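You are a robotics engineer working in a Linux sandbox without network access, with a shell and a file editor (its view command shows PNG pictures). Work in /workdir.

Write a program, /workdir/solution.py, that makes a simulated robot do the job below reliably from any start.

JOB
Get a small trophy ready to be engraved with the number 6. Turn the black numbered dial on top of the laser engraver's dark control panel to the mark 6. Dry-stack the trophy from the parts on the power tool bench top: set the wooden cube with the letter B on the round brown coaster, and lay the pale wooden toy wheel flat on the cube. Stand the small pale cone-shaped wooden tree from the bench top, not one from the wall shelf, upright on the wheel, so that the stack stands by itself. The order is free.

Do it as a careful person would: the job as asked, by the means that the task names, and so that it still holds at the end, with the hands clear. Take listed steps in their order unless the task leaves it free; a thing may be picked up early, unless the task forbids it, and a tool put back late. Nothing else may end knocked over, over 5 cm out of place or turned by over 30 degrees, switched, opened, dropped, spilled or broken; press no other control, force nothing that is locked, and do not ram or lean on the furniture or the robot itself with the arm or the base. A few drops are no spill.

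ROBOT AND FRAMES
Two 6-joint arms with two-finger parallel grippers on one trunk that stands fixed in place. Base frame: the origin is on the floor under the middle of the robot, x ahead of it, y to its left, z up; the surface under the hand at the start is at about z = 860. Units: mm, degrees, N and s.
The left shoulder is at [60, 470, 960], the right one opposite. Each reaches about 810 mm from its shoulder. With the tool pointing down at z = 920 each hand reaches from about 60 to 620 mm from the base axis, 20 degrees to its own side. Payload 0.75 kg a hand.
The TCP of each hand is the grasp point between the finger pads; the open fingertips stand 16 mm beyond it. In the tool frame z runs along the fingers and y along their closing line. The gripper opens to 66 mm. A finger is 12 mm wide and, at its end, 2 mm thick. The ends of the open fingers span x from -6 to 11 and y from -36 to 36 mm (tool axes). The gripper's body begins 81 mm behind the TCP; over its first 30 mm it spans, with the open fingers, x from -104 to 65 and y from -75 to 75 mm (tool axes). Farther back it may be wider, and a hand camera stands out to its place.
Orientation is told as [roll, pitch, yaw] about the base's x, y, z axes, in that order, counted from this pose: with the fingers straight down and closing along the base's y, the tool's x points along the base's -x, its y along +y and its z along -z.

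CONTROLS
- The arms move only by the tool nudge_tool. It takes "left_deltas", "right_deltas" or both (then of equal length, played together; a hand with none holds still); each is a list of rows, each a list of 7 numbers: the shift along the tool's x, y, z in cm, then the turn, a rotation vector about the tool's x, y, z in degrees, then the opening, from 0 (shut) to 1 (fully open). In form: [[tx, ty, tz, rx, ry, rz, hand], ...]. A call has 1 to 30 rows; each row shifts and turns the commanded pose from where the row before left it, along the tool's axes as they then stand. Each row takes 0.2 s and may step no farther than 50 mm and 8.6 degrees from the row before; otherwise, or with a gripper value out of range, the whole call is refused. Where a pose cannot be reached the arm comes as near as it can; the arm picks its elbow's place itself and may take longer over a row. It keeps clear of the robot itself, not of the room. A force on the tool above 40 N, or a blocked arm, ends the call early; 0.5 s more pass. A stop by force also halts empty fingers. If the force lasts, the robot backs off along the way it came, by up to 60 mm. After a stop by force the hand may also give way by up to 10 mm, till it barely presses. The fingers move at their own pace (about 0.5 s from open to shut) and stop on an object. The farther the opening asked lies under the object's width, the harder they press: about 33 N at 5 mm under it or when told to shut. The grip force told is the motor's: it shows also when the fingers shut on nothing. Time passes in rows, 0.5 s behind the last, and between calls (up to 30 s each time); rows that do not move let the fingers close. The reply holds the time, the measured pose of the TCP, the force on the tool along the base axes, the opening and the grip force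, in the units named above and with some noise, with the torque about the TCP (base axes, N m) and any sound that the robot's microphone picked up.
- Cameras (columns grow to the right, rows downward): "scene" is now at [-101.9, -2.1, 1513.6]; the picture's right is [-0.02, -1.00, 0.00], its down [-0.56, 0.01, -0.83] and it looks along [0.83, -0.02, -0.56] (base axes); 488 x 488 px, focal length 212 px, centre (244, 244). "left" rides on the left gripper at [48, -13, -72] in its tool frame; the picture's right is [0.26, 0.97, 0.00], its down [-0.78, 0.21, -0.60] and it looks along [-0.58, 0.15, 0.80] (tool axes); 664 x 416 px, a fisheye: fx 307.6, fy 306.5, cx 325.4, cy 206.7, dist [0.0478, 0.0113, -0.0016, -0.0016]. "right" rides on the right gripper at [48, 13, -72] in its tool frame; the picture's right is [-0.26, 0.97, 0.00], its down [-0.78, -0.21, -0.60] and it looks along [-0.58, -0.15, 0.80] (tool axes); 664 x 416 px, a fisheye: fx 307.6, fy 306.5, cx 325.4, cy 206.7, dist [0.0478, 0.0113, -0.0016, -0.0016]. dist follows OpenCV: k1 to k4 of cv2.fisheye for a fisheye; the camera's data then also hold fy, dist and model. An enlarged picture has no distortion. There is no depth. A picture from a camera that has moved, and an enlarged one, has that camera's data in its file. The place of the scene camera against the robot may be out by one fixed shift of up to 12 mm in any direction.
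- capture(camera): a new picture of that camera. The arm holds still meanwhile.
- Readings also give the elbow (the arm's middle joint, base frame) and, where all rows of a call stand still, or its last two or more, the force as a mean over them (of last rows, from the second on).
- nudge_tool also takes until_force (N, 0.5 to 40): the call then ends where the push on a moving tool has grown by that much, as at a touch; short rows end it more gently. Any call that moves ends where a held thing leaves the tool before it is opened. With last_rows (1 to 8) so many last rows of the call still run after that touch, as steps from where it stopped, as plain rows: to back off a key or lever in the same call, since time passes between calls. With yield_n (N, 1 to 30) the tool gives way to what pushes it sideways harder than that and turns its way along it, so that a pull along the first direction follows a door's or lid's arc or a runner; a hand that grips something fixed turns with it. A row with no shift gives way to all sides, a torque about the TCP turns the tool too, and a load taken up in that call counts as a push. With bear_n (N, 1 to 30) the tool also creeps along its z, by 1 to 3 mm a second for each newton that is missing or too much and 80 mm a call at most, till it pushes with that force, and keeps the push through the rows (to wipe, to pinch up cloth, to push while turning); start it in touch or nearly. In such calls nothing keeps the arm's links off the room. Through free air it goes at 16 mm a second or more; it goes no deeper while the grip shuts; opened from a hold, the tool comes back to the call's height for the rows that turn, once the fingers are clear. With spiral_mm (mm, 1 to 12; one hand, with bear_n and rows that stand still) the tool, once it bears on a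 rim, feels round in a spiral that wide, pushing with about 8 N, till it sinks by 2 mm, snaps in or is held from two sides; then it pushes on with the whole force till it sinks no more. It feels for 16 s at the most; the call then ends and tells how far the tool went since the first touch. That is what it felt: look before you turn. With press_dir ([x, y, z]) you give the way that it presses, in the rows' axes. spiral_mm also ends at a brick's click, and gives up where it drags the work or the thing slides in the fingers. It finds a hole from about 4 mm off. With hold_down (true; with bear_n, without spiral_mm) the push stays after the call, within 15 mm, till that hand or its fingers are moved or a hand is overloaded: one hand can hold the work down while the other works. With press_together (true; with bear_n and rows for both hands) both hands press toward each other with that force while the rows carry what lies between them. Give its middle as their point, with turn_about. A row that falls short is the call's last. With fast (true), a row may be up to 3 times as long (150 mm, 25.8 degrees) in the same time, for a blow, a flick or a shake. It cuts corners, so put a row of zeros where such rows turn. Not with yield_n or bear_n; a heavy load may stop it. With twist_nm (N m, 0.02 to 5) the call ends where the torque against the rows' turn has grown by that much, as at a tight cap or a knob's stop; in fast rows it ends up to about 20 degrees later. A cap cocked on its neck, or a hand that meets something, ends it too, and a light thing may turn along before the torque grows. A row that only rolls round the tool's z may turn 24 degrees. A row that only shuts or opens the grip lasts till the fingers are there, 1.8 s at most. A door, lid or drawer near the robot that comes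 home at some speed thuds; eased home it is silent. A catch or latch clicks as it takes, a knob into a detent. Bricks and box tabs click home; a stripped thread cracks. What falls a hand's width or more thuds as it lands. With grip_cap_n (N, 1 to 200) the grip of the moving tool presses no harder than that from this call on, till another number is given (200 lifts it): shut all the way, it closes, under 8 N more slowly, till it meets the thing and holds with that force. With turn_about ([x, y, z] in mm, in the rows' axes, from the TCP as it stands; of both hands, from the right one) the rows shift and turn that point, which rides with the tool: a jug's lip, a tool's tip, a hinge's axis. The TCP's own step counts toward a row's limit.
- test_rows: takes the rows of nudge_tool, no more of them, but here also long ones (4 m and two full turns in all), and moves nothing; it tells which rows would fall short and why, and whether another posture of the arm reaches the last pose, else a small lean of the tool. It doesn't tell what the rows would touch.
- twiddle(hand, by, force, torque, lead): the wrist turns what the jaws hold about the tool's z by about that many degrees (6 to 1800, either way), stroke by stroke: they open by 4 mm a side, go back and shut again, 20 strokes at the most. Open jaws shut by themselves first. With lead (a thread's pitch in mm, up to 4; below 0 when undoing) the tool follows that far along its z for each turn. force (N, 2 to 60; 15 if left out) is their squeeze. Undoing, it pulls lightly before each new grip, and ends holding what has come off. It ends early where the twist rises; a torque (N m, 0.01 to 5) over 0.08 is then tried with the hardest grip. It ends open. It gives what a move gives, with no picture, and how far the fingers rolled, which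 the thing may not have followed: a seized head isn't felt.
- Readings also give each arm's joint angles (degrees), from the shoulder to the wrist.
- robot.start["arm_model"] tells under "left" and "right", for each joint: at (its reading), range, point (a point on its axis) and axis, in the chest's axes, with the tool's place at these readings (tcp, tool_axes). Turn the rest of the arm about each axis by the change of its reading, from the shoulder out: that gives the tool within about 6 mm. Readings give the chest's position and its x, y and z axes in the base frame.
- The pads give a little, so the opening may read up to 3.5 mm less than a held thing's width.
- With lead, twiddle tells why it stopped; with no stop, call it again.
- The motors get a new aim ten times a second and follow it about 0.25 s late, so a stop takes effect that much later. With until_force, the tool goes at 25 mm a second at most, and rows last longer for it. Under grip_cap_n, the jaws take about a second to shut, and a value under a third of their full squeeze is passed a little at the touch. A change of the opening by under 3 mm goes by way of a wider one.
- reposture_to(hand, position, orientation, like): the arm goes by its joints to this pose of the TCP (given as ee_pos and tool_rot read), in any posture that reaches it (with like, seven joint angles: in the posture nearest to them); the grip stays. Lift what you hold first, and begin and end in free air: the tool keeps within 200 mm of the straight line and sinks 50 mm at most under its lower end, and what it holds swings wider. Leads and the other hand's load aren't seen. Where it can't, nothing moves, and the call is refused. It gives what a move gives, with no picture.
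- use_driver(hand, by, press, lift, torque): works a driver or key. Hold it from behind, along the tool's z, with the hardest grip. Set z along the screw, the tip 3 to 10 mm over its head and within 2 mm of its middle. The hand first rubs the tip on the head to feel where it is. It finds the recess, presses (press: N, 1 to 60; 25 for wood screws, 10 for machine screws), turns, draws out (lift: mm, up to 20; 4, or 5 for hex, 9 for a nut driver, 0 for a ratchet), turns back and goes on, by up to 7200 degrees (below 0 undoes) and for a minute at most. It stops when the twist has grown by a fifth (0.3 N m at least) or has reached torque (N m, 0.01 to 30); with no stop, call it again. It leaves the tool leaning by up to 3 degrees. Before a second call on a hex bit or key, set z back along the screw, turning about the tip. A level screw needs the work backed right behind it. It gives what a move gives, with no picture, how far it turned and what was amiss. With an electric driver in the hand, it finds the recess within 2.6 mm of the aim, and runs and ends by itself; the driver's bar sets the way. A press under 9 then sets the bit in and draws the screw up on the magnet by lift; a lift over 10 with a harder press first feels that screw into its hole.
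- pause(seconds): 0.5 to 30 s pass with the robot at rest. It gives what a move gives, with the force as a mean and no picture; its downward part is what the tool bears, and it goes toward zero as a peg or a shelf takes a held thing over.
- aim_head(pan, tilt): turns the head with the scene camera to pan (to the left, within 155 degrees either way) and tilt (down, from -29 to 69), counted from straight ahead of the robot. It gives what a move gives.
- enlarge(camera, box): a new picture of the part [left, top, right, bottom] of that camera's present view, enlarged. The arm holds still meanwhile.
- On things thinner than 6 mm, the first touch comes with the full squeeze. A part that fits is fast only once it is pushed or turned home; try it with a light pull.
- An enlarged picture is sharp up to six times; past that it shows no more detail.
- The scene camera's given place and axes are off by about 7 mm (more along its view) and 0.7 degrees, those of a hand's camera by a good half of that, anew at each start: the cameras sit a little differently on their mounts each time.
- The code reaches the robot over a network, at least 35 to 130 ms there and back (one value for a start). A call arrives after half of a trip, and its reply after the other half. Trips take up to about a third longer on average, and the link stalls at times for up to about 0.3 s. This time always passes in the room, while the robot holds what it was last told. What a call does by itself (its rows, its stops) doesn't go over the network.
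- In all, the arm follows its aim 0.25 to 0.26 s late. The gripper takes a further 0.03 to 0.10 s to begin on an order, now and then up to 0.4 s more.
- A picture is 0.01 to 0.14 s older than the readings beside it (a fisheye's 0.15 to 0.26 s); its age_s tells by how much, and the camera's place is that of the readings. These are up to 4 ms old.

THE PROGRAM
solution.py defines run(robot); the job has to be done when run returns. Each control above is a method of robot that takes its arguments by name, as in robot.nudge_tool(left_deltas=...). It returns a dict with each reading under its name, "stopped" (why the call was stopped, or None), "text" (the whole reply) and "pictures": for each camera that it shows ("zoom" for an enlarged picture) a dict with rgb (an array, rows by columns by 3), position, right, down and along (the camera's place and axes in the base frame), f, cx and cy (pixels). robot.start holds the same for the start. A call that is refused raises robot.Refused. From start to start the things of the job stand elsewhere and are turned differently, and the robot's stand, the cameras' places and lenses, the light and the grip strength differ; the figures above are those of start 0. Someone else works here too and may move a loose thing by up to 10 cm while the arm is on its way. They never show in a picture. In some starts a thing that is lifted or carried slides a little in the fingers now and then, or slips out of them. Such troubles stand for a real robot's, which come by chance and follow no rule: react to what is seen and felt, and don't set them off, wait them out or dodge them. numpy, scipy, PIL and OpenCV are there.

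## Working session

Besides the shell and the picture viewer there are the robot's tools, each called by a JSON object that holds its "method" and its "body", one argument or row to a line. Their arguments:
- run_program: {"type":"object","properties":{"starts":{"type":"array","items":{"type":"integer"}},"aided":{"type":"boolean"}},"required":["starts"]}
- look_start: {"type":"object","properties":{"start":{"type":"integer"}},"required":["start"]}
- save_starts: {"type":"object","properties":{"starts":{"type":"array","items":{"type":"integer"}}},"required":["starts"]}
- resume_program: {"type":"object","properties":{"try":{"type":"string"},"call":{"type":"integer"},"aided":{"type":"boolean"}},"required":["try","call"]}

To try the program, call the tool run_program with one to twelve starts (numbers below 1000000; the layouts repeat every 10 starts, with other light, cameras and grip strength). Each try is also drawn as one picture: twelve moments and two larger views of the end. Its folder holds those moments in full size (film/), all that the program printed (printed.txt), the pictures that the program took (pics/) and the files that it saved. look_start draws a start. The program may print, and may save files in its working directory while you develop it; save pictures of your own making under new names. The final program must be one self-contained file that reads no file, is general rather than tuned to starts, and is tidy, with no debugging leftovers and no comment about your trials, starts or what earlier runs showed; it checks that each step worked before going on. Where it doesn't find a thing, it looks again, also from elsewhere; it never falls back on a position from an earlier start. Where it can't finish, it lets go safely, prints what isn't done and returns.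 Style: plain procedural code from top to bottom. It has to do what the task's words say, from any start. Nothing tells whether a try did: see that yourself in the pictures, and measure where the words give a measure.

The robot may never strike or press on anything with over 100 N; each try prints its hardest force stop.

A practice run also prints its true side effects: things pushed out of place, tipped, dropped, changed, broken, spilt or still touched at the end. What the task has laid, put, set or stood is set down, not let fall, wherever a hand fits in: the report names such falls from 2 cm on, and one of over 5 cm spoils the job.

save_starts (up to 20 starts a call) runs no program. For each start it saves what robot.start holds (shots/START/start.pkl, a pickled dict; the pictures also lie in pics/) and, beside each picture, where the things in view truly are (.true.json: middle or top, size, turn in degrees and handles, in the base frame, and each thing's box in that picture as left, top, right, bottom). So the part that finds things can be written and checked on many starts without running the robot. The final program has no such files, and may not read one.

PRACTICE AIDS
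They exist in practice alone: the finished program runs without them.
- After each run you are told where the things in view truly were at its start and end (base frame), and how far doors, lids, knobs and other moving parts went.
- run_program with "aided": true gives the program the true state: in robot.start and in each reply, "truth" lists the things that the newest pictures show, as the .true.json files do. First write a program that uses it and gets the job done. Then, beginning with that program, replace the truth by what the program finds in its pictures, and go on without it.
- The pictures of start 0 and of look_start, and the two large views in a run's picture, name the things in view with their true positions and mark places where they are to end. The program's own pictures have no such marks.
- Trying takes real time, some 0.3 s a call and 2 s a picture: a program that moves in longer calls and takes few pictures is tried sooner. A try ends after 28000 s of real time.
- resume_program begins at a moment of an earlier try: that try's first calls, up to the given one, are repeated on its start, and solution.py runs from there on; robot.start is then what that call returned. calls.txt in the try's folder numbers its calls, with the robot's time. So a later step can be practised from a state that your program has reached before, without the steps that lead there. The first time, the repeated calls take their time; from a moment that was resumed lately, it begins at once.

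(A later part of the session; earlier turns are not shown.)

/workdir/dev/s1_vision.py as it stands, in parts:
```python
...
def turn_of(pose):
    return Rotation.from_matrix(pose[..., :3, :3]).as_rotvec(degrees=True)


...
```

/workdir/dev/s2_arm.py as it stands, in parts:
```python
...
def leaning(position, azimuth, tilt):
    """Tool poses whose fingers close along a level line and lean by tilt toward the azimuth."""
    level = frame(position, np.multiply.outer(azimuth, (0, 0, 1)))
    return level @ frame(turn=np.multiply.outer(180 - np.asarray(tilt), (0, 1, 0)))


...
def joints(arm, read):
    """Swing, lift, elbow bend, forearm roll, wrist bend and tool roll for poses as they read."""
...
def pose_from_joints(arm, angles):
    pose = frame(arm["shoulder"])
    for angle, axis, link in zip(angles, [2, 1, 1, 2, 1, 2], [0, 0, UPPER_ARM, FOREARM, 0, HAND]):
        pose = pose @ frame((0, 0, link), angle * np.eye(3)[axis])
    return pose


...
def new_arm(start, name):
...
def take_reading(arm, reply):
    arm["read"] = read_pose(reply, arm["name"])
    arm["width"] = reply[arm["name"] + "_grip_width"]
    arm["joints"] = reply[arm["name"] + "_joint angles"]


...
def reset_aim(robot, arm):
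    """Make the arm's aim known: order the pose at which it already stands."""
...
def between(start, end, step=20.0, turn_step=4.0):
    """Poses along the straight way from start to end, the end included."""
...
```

```bash
cd /workdir; cut -c1-200 runs/007_start21/log.txt | sed "s/('dial'/(/" | head -75
```

```text
[8 3s]   fit head coaster 0.65 [-2.   0.   2.1] [0. 0. 0.] at [475.2 -19.2 878.8]
[9 3s]   fit head panel 0.40 [0.6 0.  0. ] [0.  0.  0.2] at [ 578.4  164.1 1050. ]
[10 3s]   fit head cube 0.49 [-0.3 -0.1  0. ] [0.  0.  0.2] at [326.9  44.1 860. ]
[11 3s]   fit head wheel 0.56 [-0.1 -0.   0. ] [0. 0. 0.] at [366.1 -60.1 860. ]
[12 3s]   fit head tree 0.42 [0.2 0.1 0. ] [0. 0. 0.] at [ 394.5 -179.6  860. ]
[12 3s] SURVEY None 3.1 0 (, 90.0) ('block', [309.0, 55.0, 880.0], 0) ('aster', [458.0, -7.0, 867.0], 0) ('wheel', [350.0, -50.0, 867.0], 0) (' tree', [380.0, -170.0, 911.0], 0)
[13 24s]   go l 19 True  [ 514.2  198.8 1167.9] [15. 35.] miss [-0.8  1.3 -3.6] F [-17.2, 16.6, -15.2]
[14 24s] look False [0. 0. 0.] [0. 0. 0.] w 66.0 (, 90.0) ('block', [309.0, 55.0, 880.0], 0) ('aster', [458.0, -7.0, 867.0], 0) ('wheel', [350.0, -50.0, 867.0], 0) (' tree', [380.0, -170.0, 911.
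[15 26s]   go l 5 True  [ 542.   154.5 1127.1] [15. 35.] miss [-0.7 -0.3 -1.9] F [-11.4, 12.4, -8.5]
[16 26s] look False [0. 0. 0.] [0. 0. 0.] w 66.0 (, 90.0) ('block', [309.0, 55.0, 880.0], 0) ('aster', [458.0, -7.0, 867.0], 0) ('wheel', [350.0, -50.0, 867.0], 0) (' tree', [380.0, -170.0, 911.
[16 26s]   fit hand panel 0.21 [-11.5   5.6  15.9] [0. 0. 0.] at [ 566.9  169.7 1065.9]
[16 26s]   fit hand panel 0.50 [-0.2 -1.3  3. ] [-2.9 -5.2  2.4] at [ 566.7  168.4 1069. ]
[17 29s]   go l 3 True  [ 546.1  165.7 1115. ] [17. 39.] miss [ 1.3 -0.5 -4.3] F [20.1, -20.5, 10.0]
[18 30s]   go l 1 True  [ 546.1  165.7 1115. ] [17. 39.] miss [-0.3  0.7 -3. ] F [18.8, -18.3, 9.0]
[19 31s]   go l 1 True  [ 546.1  165.7 1115. ] [17. 39.] miss [ 1.3 -1.3 -2.7] F [-19.4, 16.5, -11.8]
[20 32s]   go l 1 True  [ 546.1  165.7 1115. ] [17. 39.] miss [-1.  -0.3  0.3] F [22.1, -19.2, 10.6]
[21 33s]   go l 1 True  [ 546.1  165.7 1115. ] [17. 39.] miss [-0.4 -0.8 -1. ] F [4.1, -5.5, 7.4]
[22 34s]   go l 1 True  [ 546.1  165.7 1115. ] [17. 39.] miss [ 0.5 -0.6  0.9] F [-18.0, 16.1, -10.6]
[23 34s] look False [0. 0. 0.] [0. 0. 0.] w 66.0 (, 90.0) ('block', [309.0, 55.0, 880.0], 0) ('aster', [458.0, -7.0, 867.0], 0) ('wheel', [350.0, -50.0, 867.0], 0) (' tree', [380.0, -170.0, 911.
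[23 34s]   fit hand panel 0.15 [ 0.8  1.9 -0.5] [ 0. -0.  0.] at [ 567.5  170.3 1068.5]
[23 34s]   fit hand panel 0.23 [-1.2 -0.4  0.3] [-0.4  2.3 -1.7] at [ 566.3  169.9 1068.8]
[23 34s] >>> The knob is not where it was seen.
[24 36s] grip 66.0 True 66.0 [ 546.8  165.2 1116.1] F [-15.6, 13.8, -9.7]
[25 38s]   go l 8 True  [ 509.2  157.7 1162.3] [17. 40.] miss [ 0.4  0.3 -0.4] F [1.4, -1.3, -7.1]
[26 43s]   go l 21 True  [ 300.4  470.8 1158.1] [ 0. -0.] miss [-5.   1.1  6.7] F [11.0, -0.1, 10.1]
[32 44s]   fit head coaster 0.65 [-2.3  0.   2.4] [0. 0. 0.] at [475.3 -19.2 878.7]
[33 44s]   fit head panel 0.39 [0.8 0.  0. ] [0.  0.  0.3] at [ 578.6  164.1 1050. ]
[34 44s]   fit head cube 0.49 [-0.3 -0.1  0. ] [0.  0.  0.4] at [327.   44.1 860. ]
[35 44s]   fit head wheel 0.56 [-0.1  0.   0. ] [0. 0. 0.] at [366.1 -60.1 860. ]
[36 44s]   fit head tree 0.42 [0.2 0.2 0. ] [0. 0. 0.] at [ 394.6 -179.7  860. ]
[36 44s] SURVEY None 3.1 0 (, 90.0) ('block', [309.0, 55.0, 880.0], 0) ('aster', [458.0, -7.0, 867.0], 0) ('wheel', [350.0, -50.0, 867.0], 0) (' tree', [380.0, -170.0, 911.0], 0)
[37 64s]   go l 20 True  [ 514.3  198.8 1167.9] [15. 35.] miss [ 0.8 -0.   1.1] F [-14.4, 14.2, -12.4]
[38 64s] look False [0. 0. 0.] [0. 0. 0.] w 66.0 (, 90.0) ('block', [309.0, 55.0, 880.0], 0) ('aster', [458.0, -7.0, 867.0], 0) ('wheel', [350.0, -50.0, 867.0], 0) (' tree', [380.0, -170.0, 911.
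[39 66s]   go l 5 True  [ 542.2  154.5 1127.1] [15. 35.] miss [-0.8  0.1 -1.4] F [-12.3, 12.2, -7.3]
[40 66s] look False [0. 0. 0.] [0. 0. 0.] w 66.0 (, 90.0) ('block', [309.0, 55.0, 880.0], 0) ('aster', [458.0, -7.0, 867.0], 0) ('wheel', [350.0, -50.0, 867.0], 0) (' tree', [380.0, -170.0, 911.
[40 66s]   fit hand panel 0.22 [-12.1   5.4  16.4] [ 0.  0. -0.] at [ 566.5  169.6 1066.4]
[40 66s]   fit hand panel 0.44 [ 0.3 -0.7  1.6] [-2.3 -3.1  2.6] at [ 566.8  168.8 1068. ]
[41 68s]   go l 3 True  [ 548.   165.6 1114.8] [17. 37.] miss [  3.2  -2.  -11.3] F [23.0, -21.0, 10.7]
[42 70s]   go l 2 True  [ 548.   165.6 1114.8] [17. 37.] miss [ 0.  -0.5 -3.9] F [17.6, -16.7, 6.2]
[43 71s]   go l 1 True  [ 548.   165.6 1114.8] [17. 37.] miss [-1.2  0.8  9.7] F [1.8, -1.4, -7.7]
[44 72s]   go l 2 True  [ 548.   165.6 1114.8] [17. 37.] miss [  2.1  -0.3 -12.4] F [-17.3, 15.6, -11.0]
[45 73s]   go l 3 True  [ 548.   165.6 1114.8] [17. 37.] miss [ 0.3 -0.9 -0.3] F [2.7, -0.9, -7.9]
[46 73s] look False [0. 0. 0.] [0. 0. 0.] w 66.0 (, 90.0) ('block', [309.0, 55.0, 880.0], 0) ('aster', [458.0, -7.0, 867.0], 0) ('wheel', [350.0, -50.0, 867.0], 0) (' tree', [380.0, -170.0, 911.
[46 73s]   fit hand panel 0.18 [0.5 1.8 0.2] [-0. -0.  0.] at [ 567.2  170.6 1068.2]
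[46 73s]   fit hand panel 0.23 [-0.2 -0.2  0.6] [-0.5  0.8 -1.1] at [ 567.   170.4 1068.8]
[46 73s] >>> The knob is not where it was seen.
[47 75s] grip 66.0 True 66.0 [ 548.1  164.7 1115.8] F [4.9, -2.6, -5.2]
[48 78s]   go l 8 True  [ 512.7  156.4 1163.5] [17. 37.] miss [-0.9 -0.8  0.3] F [-13.0, 15.7, -12.3]
[49 83s]   go l 21 True  [ 300.4  470.8 1158.1] [ 0. -0.] miss [-4.7  0.7 10.4] F [10.2, 1.2, 9.7]
[55 84s]   fit head coaster 0.66 [-2.4  0.   2.5] [0. 0. 0.] at [475.  -19.2 879. ]
[56 84s]   fit head panel 0.40 [0.9 0.  0. ] [0.  0.  0.3] at [ 578.2  164.  1050. ]
[57 84s]   fit head cube 0.49 [-0.4 -0.1  0. ] [0.  0.  0.2] at [326.8  44.1 860. ]
[58 84s]   fit head wheel 0.56 [ 0. -0.  0.] [0. 0. 0.] at [365.9 -60.  860. ]
[59 84s]   fit head tree 0.42 [0.4 0.2 0. ] [0. 0. 0.] at [ 394.4 -179.6  860. ]
[59 84s] SURVEY None 3.1 0 (, 90.0) ('block', [309.0, 55.0, 880.0], 0) ('aster', [458.0, -7.0, 867.0], 0) ('wheel', [350.0, -50.0, 867.0], 0) (' tree', [380.0, -170.0, 911.0], 0)
[60 104s]   go l 19 True  [ 513.9  198.7 1167.9] [15. 35.] miss [-0.9  0.7 -0.3] F [-16.6, 16.1, -15.2]
[61 104s] look False [0. 0. 0.] [0. 0. 0.] w 66.0 (, 90.0) ('block', [309.0, 55.0, 880.0], 0) ('aster', [458.0, -7.0, 867.0], 0) ('wheel', [350.0, -50.0, 867.0], 0) (' tree', [380.0, -170.0, 911
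[62 106s]   go l 5 True  [ 541.7  154.4 1127.1] [15. 35.] miss [-0.8  0.6 -3.6] F [-12.9, 14.1, -8.4]
[63 106s] look False [0. 0. 0.] [0. 0. 0.] w 66.0 (, 90.0) ('block', [309.0, 55.0, 880.0], 0) ('aster', [458.0, -7.0, 867.0], 0) ('wheel', [350.0, -50.0, 867.0], 0) (' tree', [380.0, -170.0, 911
[63 106s]   fit hand panel 0.23 [-12.8   5.5  15.9] [0. 0. 0.] at [ 565.4  169.5 1065.9]
[63 106s]   fit hand panel 0.50 [ 0.3 -1.1  3. ] [-3.6 -4.7  1.3] at [ 565.7  168.4 1068.9]
[64 108s]   go l 3 True  [ 545.4  166.6 1115.1] [16. 39.] miss [  2.4  -3.  -12.7] F [20.6, -20.1, 9.6]
[65 110s]   go l 3 True  [ 545.4  166.6 1115.1] [16. 39.] miss [-2.5  2.3 10.9] F [-0.3, -0.5, -8.4]
[66 111s]   go l 2 True  [ 545.4  166.6 1115.1] [16. 39.] miss [  3.   -2.  -19.4] F [2.0, -2.0, 6.3]
[67 112s]   go l 4 True  [ 545.4  166.6 1115.1] [16. 39.] miss [ 2.7 -1.5 -0.9] F [2.9, -0.9, -7.1]
[68 113s]   go l 1 True  [ 545.4  166.6 1115.1] [16. 39.] miss [-0.2  1.3  0.7] F [19.9, -15.4, 7.4]
[69 114s]   go l 1 True  [ 545.4  166.6 1115.1] [16. 39.] miss [-1.   0.7 -0.4] F [20.2, -18.2, 10.1]
[70 114s] look False [0. 0. 0.] [0. 0. 0.] w 66.0 (, 90.0) ('block', [309.0, 55.0, 880.0], 0) ('aster', [458.0, -7.0, 867.0], 0) ('wheel', [350.0, -50.0, 867.0], 0) (' tree', [380.0, -170.0, 911
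[70 114s]   fit hand panel 0.18 [ 0.7  1.8 -0.2] [-0. -0.  0.] at [ 566.4  170.2 1068.7]
[70 114s]   fit hand panel 0.23 [-1.5 -0.2  0.8] [-1.3  1.7 -0.5] at [ 564.9  170.  1069.4]
[70 114s] >>> The knob is not where it was seen.
[71 117s] grip 66.0 True 66.0 [ 544.1  167.3 1114.8] F [18.5, -16.2, 9.5]
[72 119s]   go l 8 True  [ 507.   160.8 1161.5] [16. 39.] miss [-0.2 -0.8 -1.8] F [2.9, -0.4, -7.5]
[73 124s]   go l 21 True  [ 300.4  470.8 1158.1] [ 0. -0.] miss [-4.2  0.4  6.6] F [10.5, 1.5, 11.0]
[79 125s]   fit head coaster 0.65 [-2.4  0.   2.5] [0. 0. 0.] at [475.  -19.2 879. ]
```

View /workdir/runs/007_start21/film.png

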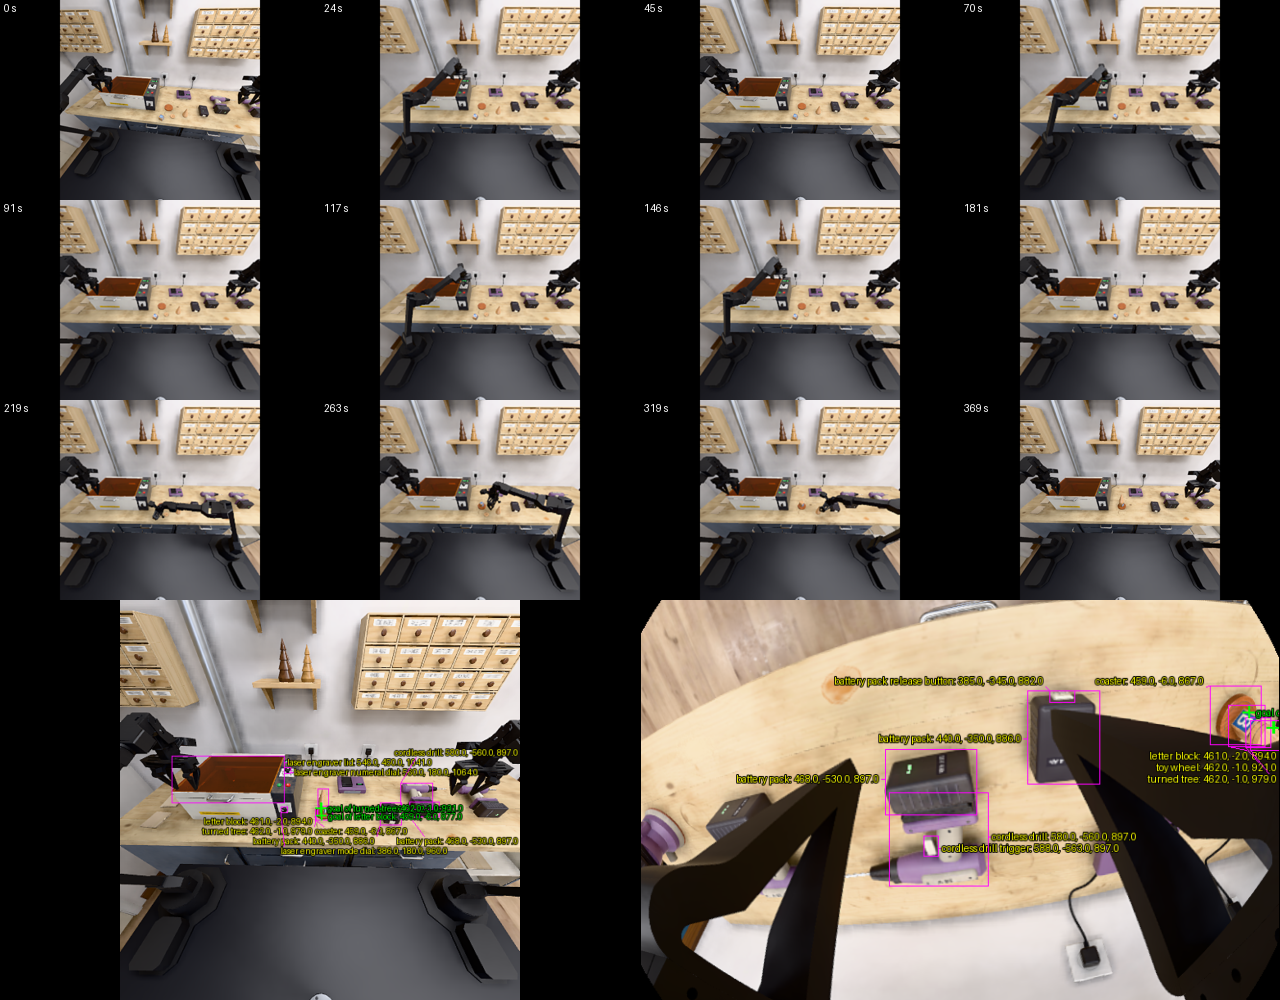

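```bash
cd /workdir; cat > lg.sh <<'E'
# compact view of a run's log: lg.sh RUN [grep -v pattern]
sed -E "s/\('(dial|block|aster|wheel| tree)', /(/g; s/\.0([],)])/\1/g; s/ +/ /g; s/\[ /[/g; s/, /,/g; s/ True / /; s/ at \[/ @[/" /workdir/runs/$1/log.txt
E
sh lg.sh 007_start21 | sed -n '81,400p' | grep -v 'fit head' | cut -c1-150
```

```text
[84 146s] go l 19 [513.9 198.7 1167.9] [15. 35.] miss [-0.6 0.1 0.9] F [-17.1,15.1,-15.4]
[85 146s] look False [0. 0. 0.] [0. 0. 0.] w 66.0 (90) ([309,55,880],0) ([458,-7,867],0) ([350,-50,867],0) ([380,-170,911],0) ([780,176,1470],0) ([779
[86 148s] go l 5 [541.7 154.4 1127.1] [15. 35.] miss [-0.6 1.9 -3.2] F [-16.4,15.4,-10.8]
[87 148s] look False [0. 0. 0.] [0. 0. 0.] w 66.0 (90) ([309,55,880],0) ([458,-7,867],0) ([350,-50,867],0) ([380,-170,911],0) ([780,176,1470],0) ([779
[87 148s] fit hand panel 0.25 [-13.7 7.4 10.7] [0. 0. -0.] @[564.5 171.4 1060.7]
[87 148s] fit hand panel 0.50 [-0.4 -1. 2.3] [-2.8 -4. 1. ] @[564.1 170.4 1063. ]
[88 151s] go l 4 [544.4 168.1 1109.5] [16. 38.] miss [1. -2.8 -15.5] F [19.9,-19.6,8.8]
[89 152s] go l 3 [544.4 168.1 1109.5] [16. 38.] miss [2.2 -2. 11.5] F [0.8,-2.1,-7.8]
[90 153s] go l 2 [544.4 168.1 1109.5] [16. 38.] miss [-5.1 6.6 0.4] F [17.9,-15.8,8.3]
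[91 154s] go l 2 [544.4 168.1 1109.5] [16. 38.] miss [4. -2.7 -28.5] F [-16.5,14.5,-7.8]
[92 156s] go l 5 [544.4 168.1 1109.5] [16. 38.] miss [0.4 -2.1 -1.7] F [0.6,1.3,-7.5]
[93 157s] go l 1 [544.4 168.1 1109.5] [16. 38.] miss [0.1 -1.7 0.7] F [15.7,-14,3.9]
[94 157s] look False [0. 0. 0.] [0. 0. 0.] w 66.0 (90) ([309,55,880],0) ([458,-7,867],0) ([350,-50,867],0) ([380,-170,911],0) ([780,176,1470],0)
[94 157s] fit hand panel 0.42 [-2.7 -0.1 -5.9] [0. 0. 0.] @[561.4 170.3 1057.1]
[94 157s] fit hand panel 0.49 [-0.3 0. 0.2] [1.1 0.7 0.3] @[561.1 170.3 1057.2]
[95 160s] go l 5 [556.3 170.3 1084.9] [16. 38.] miss [-0.2 -0.3 1.5] F [3.1,-4.2,6.6]
[96 161s] go l 1 [556.3 170.3 1084.9] [16. 38.] miss [-0.5 0. -0.4] F [-4.5,3.4,-0.1]
[97 163s] grip 0 31.6 [555.8 171.2 1082.9] F [-8.5,6.9,-0.2]
[99 170s] go l 30 T [559.5 174.9 1083. ] [-70. 37.] miss [-0.1 4.1 -1.9] F [-16.5,7.2,-0.3]
[100 172s] grip 66.0 65.8 [560. 177.8 1081.9] F [-10.1,4.8,-3.2]
[101 174s] go l 8 [545.9 211.1 1129.8] [-71. 37.] miss [-0.6 1.3 -0.1] F [5.3,-2.8,-4.6]
[102 180s] go l 23 [300.4 470.8 1158.1] [0. -0.] miss [0. 1.3 3.5] F [-8.1,-1.8,-10.4]
[112 181s] SURVEY None 5.95 0 (179.8) ([309,55,880],0) ([458,-7,867],0) ([350,-50,867],0) ([380,-170,911],0)
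[113 203s] go r 26 [302.4 -6.4 983.8] [64. 4.] miss [-0.3 -1.7 -3.7] F [-11.1,-23.3,-7.5]
[114 203s] look [12.2 -7.5 -2.1] [1.4 -1.1 2.2] w 66.0 (179.8) ([309,55,880],0) ([458,-7,867],0) ([350,-50,867],0) ([380,-170,911],0)
[115 206s] go r 7 [313.6 16.6 948.6] [64. 24.] miss [-0.5 -2. -2.2] F [2.2,4.2,6.3]
[116 206s] look [14.5 -6.4 0.6] [0.8 -1.4 1.8] w 66.0 (179.8) ([309,55,880],0) ([458,-7,867],0) ([350,-50,867],0) ([380,-170,911],0)
[116 206s] fit hand cube 0.65 [1.1 1.1 -1.4] [0. 0. -0.3] @[327.9 45.2 858.6]
[117 209s] go r 7 [320.9 30.9 914.3] [64. 24.] miss [1.1 2. 3. ] F [-6.2,-12.1,1]
[118 210s] go r 1 [320.9 30.9 914.3] [64. 24.] miss [-0.6 -0.9 -0.6] F [2.3,3.3,4.1]
[119 211s] go r 1 [320.9 30.9 914.3] [64. 24.] miss [-0.4 -1.4 -2.9] F [2.3,4.8,6.1]
[120 212s] go r 1 [320.9 30.9 914.3] [64. 24.] miss [0.4 0. -0.1] F [-3.8,-5.3,-7.6]
[121 212s] look [14.4 -6.7 0.2] [0.7 -1.6 1.6] w 66.0 (179.8) ([309,55,880],0) ([458,-7,867],0) ([350,-50,867],0) ([380,-170,911],0)
[121 212s] fit hand cube 0.64 [-0.4 -0.2 0.7] [0. 0. -0.1] @[327.5 45. 859.2]
[122 215s] go r 4 [324.8 39.5 893. ] [64. 24.] miss [-0.9 -1.6 -1.6] F [-8.2,-18.2,0.4]
[123 216s] go r 1 [324.8 39.5 893. ] [64. 24.] miss [0.5 0.7 0. ] F [-10.4,-19.4,-1]
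[124 218s] grip 0 39.0 [325.4 41. 893.5] F [-8,-13.8,-0.1]
[125 220s] go r 4 [325.4 41. 911.5] [64. 24.] miss [-0.1 0. -5. ] F [0.3,-2.7,-9.9]
[126 222s] go r 6 [411.9 14.5 941.1] [50. 24.] miss [-0.8 -0.3 -0.7] F [-2.1,-2.1,-10.4]
[127 222s] look [14.1 -9. -0.4] [0.7 -1.5 2. ] w 39.0 (179.8) ([396,27,927],1) ([458,-7,867],0) ([350,-50,867],0) ([380,-170,911],0)
[127 222s] fit hand cube 0.67 [-0.3 -0.4 0.1] [-0.5 -0. -0.3] @[413.3 15. 905.6]
[127 222s] fit hand coaster 0.71 [-0.6 0.4 0.8] [0. 0. 0.] @[474.5 -18.8 860.8]
[128 226s] go r 5 [472. -22. 927.] [50. 24.] miss [-0.1 0.6 1.3] F [20.2,23.6,1.5]
[129 226s] look [14. -9.8 0.7] [0.6 -1.8 1.9] w 39.0 (179.8) ([458,-7,912],3) ([458,-7,867],0) ([350,-50,867],0) ([380,-170,911],0)
[129 226s] fit hand cube 0.72 [-0.9 -0.7 -3.8] [0.4 2.6 0.1] @[473.7 -19.8 891.5]
[130 228s] go r 3 [471.6 -22.4 919.6] [50. 27.] miss [0.7 -0.4 0.3] F [19.1,22,-0.2]
[131 230s] go r 7 T [471.6 -22.4 907.6] [50. 27.] miss [1.5 1.3 3.4] F [11.4,11.1,14.5]
[132 232s] go r 3 T [471.6 -22.4 903.6] [50. 27.] miss [1.9 2.1 7.4] F [-0.1,0.3,10.1]
[133 233s] grip 66.0 66.0 [471. -23.3 898.1] F [-7,-8.2,0.8]
[134 235s] grip 66.0 66.0 [470.9 -23.3 897.8] F [-8,-9.2,1.9]
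[135 237s] go r 8 [453.7 -43.8 951.4] [50. 27.] miss [-0.6 -0. 2.6] F [16.3,18.9,0.2]
[136 244s] go r 27 [314.2 -480.4 1158.8] [2. 1.] miss [-5.3 1.3 7.2] F [0.8,1.5,-9.7]
[146 245s] SURVEY None 6.0 1 (179.8) ([460,-4,894],0) ([458,-7,867],0) ([350,-50,867],0) ([380,-170,911],0)
[147 263s] go r 22 [342.8 -104.4 1010.9] [60. 0.] miss [1.3 1. 0.3] F [-11.9,-17.2,-6.9]
[148 263s] look [12. -6.9 -0.9] [1.5 -1.1 2.1] w 66.0 (179.8) ([460,-4,894],0) ([458,-7,867],0) ([350,-50,867],0) ([380,-170,911],0)
[149 266s] go r 7 [357.6 -78.9 937.2] [60. 20.] miss [-0.3 -0.1 -11.4] F [12.6,17.8,-0.4]
[150 266s] look [15.9 -5.8 1.5] [0.8 -1.5 1.8] w 66.0 (179.8) ([460,-4,894],0) ([458,-7,867],0) ([350,-50,867],0) ([380,-170,911],0)
[150 266s] fit hand wheel 0.59 [0.1 -0.1 0.3] [0. 0. 0.] @[368.4 -60.4 860.3]
[151 269s] go r 5 [363.8 -68.3 903.7] [60. 20.] miss [-0.7 -0.7 0.8] F [0.6,1,6.2]
[152 270s] go r 1 [363.8 -68.3 903.7] [60. 20.] miss [-1.6 -1.2 -1.9] F [-10.6,-14.5,-1.4]
[153 271s] go r 1 [363.8 -68.3 903.7] [60. 20.] miss [0.1 0.5 -0.5] F [-9.8,-13.5,0.2]
[154 271s] look [15.5 -6.5 1.1] [0.6 -1.4 1.7] w 66.0 (179.8) ([460,-4,894],0) ([458,-7,867],0) ([350,-50,867],0) ([380,-170,911],0)
[154 271s] fit hand wheel 0.61 [-0.1 0.2 -0.2] [0. 0. 0.] @[368.3 -60.2 860.1]
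[155 274s] go r 4 [367.8 -61. 881. ] [60. 20.] miss [-0. -0.4 0.1] F [-10,-13.3,1.5]
[156 276s] grip 0 46.6 [368.5 -60. 880.9] F [-5.8,-8.9,1.3]
[157 278s] go r 4 [368.5 -60. 898.9] [60. 20.] miss [-0.4 -0.2 -0.7] F [-0.2,-0.2,-9.7]
[158 280s] go r 7 [420.4 21.9 968.1] [50. 20.] miss [1.6 -0.8 12.5] F [-12,-17.5,-9]
[159 280s] look [15.4 -10. -0.4] [0.9 -1.6 2.2] w 46.6 (179.8) ([460,-4,894],0) ([458,-7,867],0) ([403,30,966],1) ([380,-170,911],0)
[159 280s] fit hand wheel 0.57 [0.5 0.5 -0.4] [0.2 0.3 -0. ] @[422.5 18.4 957.8]
[159 280s] fit hand cube 0.49 [-0.3 -0.2 0.4] [0. 0. 0.4] @[479.3 -16.5 874.4]
[160 284s] go r 5 [478.9 -16.8 953.6] [50. 20.] miss [0.5 1. -8.6] F [20.4,25.1,4.9]
[161 284s] look [16.1 -10.8 1.8] [1.1 -2. 2.2] w 46.6 (179.8) ([460,-4,894],0) ([458,-7,867],0) ([461,-4,932],1) ([380,-170,911],0)
[161 284s] fit hand wheel 0.55 [-0.2 -0.2 0. ] [-0.6 0.1 0. ] @[480.2 -16.7 926. ]
[162 286s] go r 2 [479. -16.7 942.6] [50. 21.] miss [1.3 -0.3 -3.7] F [24.1,27.2,2.7]
[163 287s] go r 1 [479. -16.7 942.6] [50. 21.] miss [-0.8 -0.1 -1.1] F [20.9,25.7,3.5]
[164 289s] go r 7 T [479. -16.7 930.6] [50. 21.] miss [1.8 1.3 4.9] F [15.1,16.3,17.6]
[165 291s] grip 66.0 65.6 [479.2 -17.1 922. ] F [-0.8,-1.2,1.6]
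[166 293s] grip 66.0 65.6 [479. -17.1 921.6] F [-1.8,-1.5,1]
[167 295s] go r 8 [465.5 -32.9 977.9] [50. 20.] miss [-0.5 -0.3 0.2] F [14.1,16.2,-0.7]
[168 301s] go r 26 [316.3 -481.4 1159.9] [2. 2.] miss [-6. 0. 3.1] F [2.3,1.5,-9]
[177 302s] SURVEY None 5.95 2 (179.8) ([461,-3,894],0) ([459,-6,867],0) ([461,-2,921],0) ([380,-170,911],0)
[178 316s] go r 18 [362.4 -216. 985.3] [45. 8.] miss [1.3 0.6 1.7] F [2.6,1.6,7.9]
[179 316s] look [12.4 -4.5 0.5] [0.4 -1.6 1.7] w 65.6 (179.8) ([461,-3,894],0) ([459,-6,867],0) ([461,-2,921],0) ([380,-170,911],0)
[180 319s] go r 9 [377.8 -200.6 948.3] [45. 28.] miss [-1.4 -0.5 -0.8] F [1.2,2,7.2]
[181 319s] look [14.5 -7.1 2.2] [0.2 -1.9 1.6] w 65.6 (179.8) ([461,-3,894],0) ([459,-6,867],0) ([461,-2,921],0) ([380,-170,911],0)
[181 319s] fit hand tree 0.58 [0.4 2. -0.4] [0. 0. 0.] @[397.9 -178.9 859.6]
[182 323s] go r 7 [390.1 -186.7 916.2] [45. 28.] miss [0.4 -0.1 0.2] F [-11.1,-9.3,1.2]
[183 323s] look [15. -7.2 1.7] [0.3 -2. 1.6] w 65.6 (179.8) ([461,-3,894],0) ([459,-6,867],0) ([461,-2,921],0) ([380,-170,911],0)
[183 323s] fit hand tree 0.54 [-0.6 -0.6 0.8] [0. 0. 0.] @[397.3 -179.5 860.5]
[184 326s] go r 4 [397.5 -179.3 895.8] [45. 28.] miss [-0.2 0.2 0. ] F [-10.4,-8.8,2.6]
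[185 328s] grip 0 47.2 [398. -177.9 895.8] F [-6.7,-6.4,0.1]
[186 330s] go r 4 [398. -177.9 913.8] [45. 28.] miss [-2.3 -1.4 -7.5] F [-0.4,-0.1,-11]
[187 334s] go r 13 [420.9 22.9 995. ] [50. 28.] miss [0.3 0.1 -5.7] F [-15.5,-23.1,-7.4]
[188 334s] look [16.6 -10.1 1.2] [0.6 -1.9 2. ] w 45.1 (179.8) ([461,-3,894],0) ([459,-6,867],0) ([461,-2,921],0) ([401,30,1001],1)
[188 334s] fit hand tree 0.42 [-0.3 0.5 -3.5] [0.1 0.8 -0. ] @[421.9 18.9 949.9]
[188 334s] fit hand wheel 0.47 [-0. 0.2 0.3] [0. 0. 0.] @[481.6 -14.5 914.3]
[189 337s] go r 5 [482. -13.4 985.2] [50. 29.] miss [0.8 1.1 1.2] F [15.4,18.2,4.6]
[190 337s] look [16.8 -11.5 1.7] [0.6 -2.1 2. ] w 45.1 (179.8) ([461,-3,894],0) ([459,-6,867],0) ([461,-2,921],0) ([462,-2,998],0)
[190 337s] fit hand tree 0.45 [-0.3 0.1 0.3] [0.3 -0.1 -0. ] @[482.5 -14.8 948.3]
[191 339s] go r 4 [482.4 -13.3 973.9] [50. 28.] miss [0.8 -1.1 -5.3] F [0,0,4.5]
[192 340s] go r 1 [482.4 -13.3 973.9] [50. 28.] miss [1.5 0.9 -1.1] F [12.5,13.2,-1.5]
[193 341s] go r 1 [482.4 -13.3 973.9] [50. 28.] miss [-1.4 -1. -4.6] F [19.5,22.3,1.3]
[194 342s] go r 1 [482.4 -13.3 973.9] [50. 28.] miss [-1.3 0.4 -2.9] F [12.4,15.4,-0.9]
[195 343s] go r 1 [482.4 -13.3 973.9] [50. 28.] miss [0.9 0.9 2.9] F [0.9,2.6,-6.4]
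[196 344s] go r 1 [482.4 -13.3 973.9] [50. 28.] miss [0.7 0.3 2.3] F [13.7,14.9,-1.2]
[197 346s] go r 7 T [482.4 -13.3 961.9] [50. 28.] miss [0.8 1.1 5.1] F [8.9,9.9,10.7]
[198 348s] grip 66.0 66.0 [482.3 -13.5 964.1] F [5.5,6.1,6.3]
[199 350s] grip 66.0 66.0 [482.4 -13.5 963.3] F [1.5,1.7,4]
[200 352s] go r 8 [463.2 -34.9 1016. ] [50. 29.] miss [2.3 1. 4.2] F [18.8,21,4]
[201 359s] go r 27 [317. -482.1 1159.8] [2. 2.] miss [-3.9 2. -0.1] F [-9.7,-0.8,-13.2]
[209 360s] SURVEY None 5.95 3 (179.8) ([461,-2,894],0) ([459,-6,867],0) ([462,-1,921],0) ([462,-1,979],0)
[209 360s] >>> The dial is set and the trophy stands.
```

```bash
cd /workdir/dev; cp ../solution.py ../v1_logged.py; cp ../final.py ../v1.py
cat > e5.py <<'E'

def run(robot):
    np.set_printoptions(precision=2, suppress=True, linewidth=170); D=[]
    for name,poses in [('left',[leaning([300,470,1158],0,0),leaning([560,170,1170],15,38)]),('right',[leaning([340,-200,1060],45,20),leaning([480,-10,1060],50,25),leaning([530,60,1040],55,50)])]:
        arm=new_arm(robot.start,name); reset_aim(robot,arm)
        def to(q,n,tag,wait=1):
            q0=joints(arm,arm['aim']); rows=[]
            for k in range(1,n+1):
                for aim in between(arm['aim'],pose_from_joints(arm,q0+(q-q0)*k/n),48,8.4):
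                    st=np.linalg.inv(arm['aim'])@aim; rows.append([*st[:3,3]/10,*turn_of(st),1]); arm['aim']=aim
            rows+=[[0]*6+[1]]*wait
            for f in range(0,len(rows),30): r=robot.nudge_tool(**{name+'_deltas':np.array(rows[f:f+30],float).tolist()})
            take_reading(arm,r); D.append((name,tag,q.copy(),joints(arm,arm['read']),r[name+'_wrist_force'],r['stopped']))
        for P in poses:
            q=joints(arm,P); to(q-2,20,'come'); to(q+2,6,'up'); to(q+2,1,'wait',8); to(q+2.3,1,'up.3'); 
            hi=None; lo=D[-1][3]-D[-1][2]
            for k in (.6,1.2,1.8,2.4): to(q+2.3-k,1,'down%.1f'%k)
            to(q-2,4,'down'); hi=D[-1][3]-D[-1][2]
            to(D[-1][3]+.3-lo,1,'jump+.3'); to(D[-1][3]-.3-hi,1,'jump-.3'); to(D[-1][3]-(lo+hi)/2,1,'relax'); to(D[-1][3]+1.5-lo,1,'jump+1.5'); to(D[-1][3]-1.5-hi,1,'jump-1.5')
    import pickle; pickle.dump(D,open('lag.pkl','wb'))
E
cat s0_head.py s1_vision.py s2_arm.py e5.py > ../solution.py
```

```text
(no output)
```

{"method": "run_program", "body": {
  "starts": [21,22,23]
}}

```text
start 21: the program ran to its end; ended at 104 s after 72 calls; force stops 0; side effects: none; picture: runs/008_start21/film.png
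truly, at the start (base frame, mm): laser engraver numeral dial middle [560.0, 180.0, 1064.0], turned to 90.0 degrees (shut 0.0, open 270.0); letter block middle [309.0, 55.0, 880.0], turned -25.0 degrees; coaster middle [458.0, -7.0, 867.0], turned -18.0 degrees; toy wheel middle [350.0, -50.0, 867.0], turned 90.0 degrees; turned tree middle [380.0, -170.0, 911.0], turned 90.0 degrees; laser engraver lid middle [546.0, 450.0, 1041.0], turned to -0.0 degrees (shut 0.0, open 92.0); battery pack release button middle [385.0, -345.0, 882.0], turned to -0.0 degrees (shut 0.0, open 12.0); battery pack middle [468.0, -530.0, 897.0], turned -139.0 degrees; battery pack middle [440.0, -350.0, 886.0], turned -95.0 degrees; laser engraver mode dial middle [386.0, 180.0, 960.0], turned to -0.0 degrees (shut 0.0, open 90.0); cordless drill trigger middle [588.0, -563.0, 897.0], slid to -0.0 (shut 0.0, open 8.0); cordless drill middle [580.0, -560.0, 897.0], turned -83.0 degrees
truly, at the end (base frame, mm): laser engraver numeral dial middle [560.0, 180.0, 1064.0], turned to 90.0 degrees (shut 0.0, open 270.0); letter block middle [309.0, 55.0, 880.0], turned -25.0 degrees; coaster middle [458.0, -7.0, 867.0], turned -18.0 degrees; toy wheel middle [350.0, -50.0, 867.0], turned 90.0 degrees; turned tree middle [380.0, -170.0, 911.0], turned 90.0 degrees; laser engraver mode dial middle [386.0, 180.0, 960.0], turned to -0.0 degrees (shut 0.0, open 90.0); battery charger middle [690.0, -180.0, 888.0], turned -90.0 degrees; laser engraver lid middle [546.0, 450.0, 1041.0], turned to -0.0 degrees (shut 0.0, open 92.0); laser engraver plug middle [878.0, 80.0, 1020.0], turned -90.0 degrees; laser engraver cord middle [834.0, 103.0, 896.0]; power tool bench second upper drawer middle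 [475.0, 150.0, 732.0], slid to 0.0 (shut 0.0, open 336.0); turned tree middle [780.0, 176.0, 1470.0], turned -87.0 degrees; turned tree middle [779.0, 77.0, 1461.0], turned -88.0 degrees; battery pack middle [440.0, -350.0, 886.0], turned -95.0 degrees
truly, parts that move: laser engraver numeral dial turns from 0 (shut) to 270 (open) degrees: 90 at the start, 90 to 90 on the way, 90 at the end; laser engraver lid turns from 0 (shut) to 92 (open) degrees: -0 at the start, -0 to -0 on the way, -0 at the end; battery pack release button turns from 0 (shut) to 12 (open) degrees: -0 at the start, -0 to -0 on the way, -0 at the end; laser engraver mode dial turns from 0 (shut) to 90 (open) degrees: -0 at the start, -0 to -0 on the way, -0 at the end; cordless drill trigger slides from 0 (shut) to 8 (open) mm: -0 at the start, -0 to -0 on the way, -0 at the end; power tool bench second upper drawer slides from 0 (shut) to 336 (open) mm: 0 at the start, 0 to 0 on the way, 0 at the end; power tool bench third upper drawer slides from 0 (shut) to 336 (open) mm: 0 at the start, 0 to 0 on the way, 0 at the end; m8 nuts drawer slides from 0 (shut) to 110 (open) mm: 0 at the start, 0 to 0 on the way, 0 at the end

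start 22: the program ran to its end; ended at 105 s after 72 calls; force stops 0; side effects: none; picture: runs/008_start22/film.png
truly, at the start (base frame, mm): laser engraver numeral dial middle [660.0, 230.0, 1064.0], turned to 90.0 degrees (shut 0.0, open 270.0); letter block middle [546.0, 132.0, 880.0], turned -118.0 degrees; coaster middle [627.0, -125.0, 867.0], turned -100.0 degrees; toy wheel middle [450.0, 0.0, 867.0], turned 90.0 degrees; turned tree middle [480.0, -120.0, 911.0], turned 90.0 degrees; laser engraver start button middle [550.0, 250.0, 1054.0], slid to -0.0 (shut 0.0, open 4.0); laser engraver mode dial middle [486.0, 230.0, 960.0], turned to -0.0 degrees (shut 0.0, open 90.0); laser engraver lid middle [646.0, 500.0, 1041.0], turned to -0.0 degrees (shut 0.0, open 92.0); battery pack middle [568.0, -480.0, 897.0], turned -139.0 degrees; battery pack release button middle [485.0, -295.0, 882.0], turned to -0.0 degrees (shut 0.0, open 12.0); laser engraver stop button middle [550.0, 210.0, 1054.0], slid to -0.0 (shut 0.0, open 4.0); battery pack middle [540.0, -300.0, 886.0], turned -95.0 degrees
truly, at the end (base frame, mm): laser engraver numeral dial middle [660.0, 230.0, 1064.0], turned to 90.0 degrees (shut 0.0, open 270.0); letter block middle [546.0, 132.0, 880.0], turned -118.0 degrees; coaster middle [627.0, -125.0, 867.0], turned -100.0 degrees; toy wheel middle [450.0, 0.0, 867.0], turned 90.0 degrees; turned tree middle [480.0, -120.0, 911.0], turned 90.0 degrees; laser engraver stop button middle [550.0, 210.0, 1054.0], slid to -0.0 (shut 0.0, open 4.0); laser engraver start button middle [550.0, 250.0, 1054.0], slid to -0.0 (shut 0.0, open 4.0); laser engraver mode dial middle [486.0, 230.0, 960.0], turned to -0.0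 degrees (shut 0.0, open 90.0); battery charger middle [790.0, -130.0, 888.0], turned -90.0 degrees; power tool bench second upper drawer middle [575.0, 200.0, 732.0], slid to 0.0 (shut 0.0, open 336.0); battery pack middle [540.0, -300.0, 886.0], turned -95.0 degrees; battery pack release button middle [485.0, -295.0, 882.0], turned to -0.0 degrees (shut 0.0, open 12.0); laser engraver lid middle [646.0, 500.0, 1041.0], turned to -0.0 degrees (shut 0.0, open 92.0); turned tree middle [879.0, 127.0, 1461.0], turned -88.0 degrees; laser engraver plug middle [978.0, 130.0, 1020.0], turned -90.0 degrees; laser engraver cord middle [934.0, 153.0, 896.0]
truly, parts that move: laser engraver numeral dial turns from 0 (shut) to 270 (open) degrees: 90 at the start, 90 to 90 on the way, 90 at the end; laser engraver start button slides from 0 (shut) to 4 (open) mm: -0 at the start, -0 to -0 on the way, -0 at the end; laser engraver mode dial turns from 0 (shut) to 90 (open) degrees: -0 at the start, -0 to -0 on the way, -0 at the end; laser engraver lid turns from 0 (shut) to 92 (open) degrees: -0 at the start, -0 to -0 on the way, -0 at the end; battery pack release button turns from 0 (shut) to 12 (open) degrees: -0 at the start, -0 to -0 on the way, -0 at the end; laser engraver stop button slides from 0 (shut) to 4 (open) mm: -0 at the start, -0 to -0 on the way, -0 at the end; power tool bench second upper drawer slides from 0 (shut) to 336 (open) mm: 0 at the start, 0 to 0 on the way, 0 at the end; power tool bench third upper drawer slides from 0 (shut) to 336 (open) mm: 0 at the start, 0 to 0 on the way, 0 at the end

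start 23: the program ran to its end; ended at 110 s after 72 calls; force stops 4, the hardest at 40 N; side effects: none; picture: runs/008_start23/film.png
truly, at the start (base frame, mm): laser engraver numeral dial middle [560.0, 130.0, 1064.0], turned to 90.0 degrees (shut 0.0, open 270.0); letter block middle [351.0, 130.0, 880.0], turned 132.0 degrees; coaster middle [526.0, -150.0, 867.0], turned 45.0 degrees; toy wheel middle [350.0, -100.0, 867.0], turned 90.0 degrees; turned tree middle [380.0, -220.0, 911.0], turned 90.0 degrees; laser engraver lid middle [546.0, 400.0, 1041.0], turned to -0.0 degrees (shut 0.0, open 92.0); battery pack release button middle [385.0, -395.0, 882.0], turned to -0.0 degrees (shut 0.0, open 12.0); battery pack middle [440.0, -400.0, 886.0], turned -95.0 degrees; battery pack middle [468.0, -580.0, 897.0], turned -139.0 degrees; laser engraver mode dial middle [386.0, 130.0, 960.0], turned to -0.0 degrees (shut 0.0, open 90.0); laser engraver stop button middle [450.0, 110.0, 1054.0], slid to -0.0 (shut 0.0, open 4.0); cordless drill middle [580.0, -610.0, 897.0], turned -83.0 degrees; cordless drill trigger middle [588.0, -613.0, 897.0], slid to -0.0 (shut 0.0, open 8.0)
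truly, at the end (base frame, mm): laser engraver numeral dial middle [560.0, 130.0, 1064.0], turned to 90.0 degrees (shut 0.0, open 270.0); letter block middle [351.0, 130.0, 880.0], turned 132.0 degrees; coaster middle [526.0, -150.0, 867.0], turned 45.0 degrees; toy wheel middle [350.0, -100.0, 867.0], turned 90.0 degrees; turned tree middle [380.0, -220.0, 911.0], turned 90.0 degrees; laser engraver stop button middle [450.0, 110.0, 1054.0], slid to -0.0 (shut 0.0, open 4.0); laser engraver mode dial middle [386.0, 130.0, 960.0], turned to -0.0 degrees (shut 0.0, open 90.0); laser engraver cord middle [834.0, 53.0, 896.0]; laser engraver lid middle [546.0, 400.0, 1041.0], turned to -0.0 degrees (shut 0.0, open 92.0); laser engraver plug middle [878.0, 30.0, 1020.0], turned -90.0 degrees; battery charger middle [690.0, -230.0, 888.0], turned -90.0 degrees; power tool bench second upper drawer middle [475.0, 100.0, 732.0], slid to 0.0 (shut 0.0, open 336.0); turned tree middle [780.0, 126.0, 1470.0], turned -87.0 degrees; turned tree middle [779.0, 27.0, 1461.0], turned -88.0 degrees; power tool bench second centre drawer middle [475.0, 100.0, 607.0], slid to 0.0 (shut 0.0, open 336.0)
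truly, parts that move: laser engraver numeral dial turns from 0 (shut) to 270 (open) degrees: 90 at the start, 90 to 90 on the way, 90 at the end; laser engraver lid turns from 0 (shut) to 92 (open) degrees: -0 at the start, -0 to -0 on the way, -0 at the end; battery pack release button turns from 0 (shut) to 12 (open) degrees: -0 at the start, -0 to -0 on the way, -0 at the end; laser engraver mode dial turns from 0 (shut) to 90 (open) degrees: -0 at the start, -0 to -0 on the way, -0 at the end; laser engraver stop button slides from 0 (shut) to 4 (open) mm: -0 at the start, -0 to -0 on the way, -0 at the end; cordless drill trigger slides from 0 (shut) to 8 (open) mm: -0 at the start, -0 to -0 on the way, -0 at the end; power tool bench second upper drawer slides from 0 (shut) to 336 (open) mm: 0 at the start, 0 to 0 on the way, 0 at the end; power tool bench second centre drawer slides from 0 (shut) to 336 (open) mm: 0 at the start, 0 to 0 on the way, 0 at the end
```

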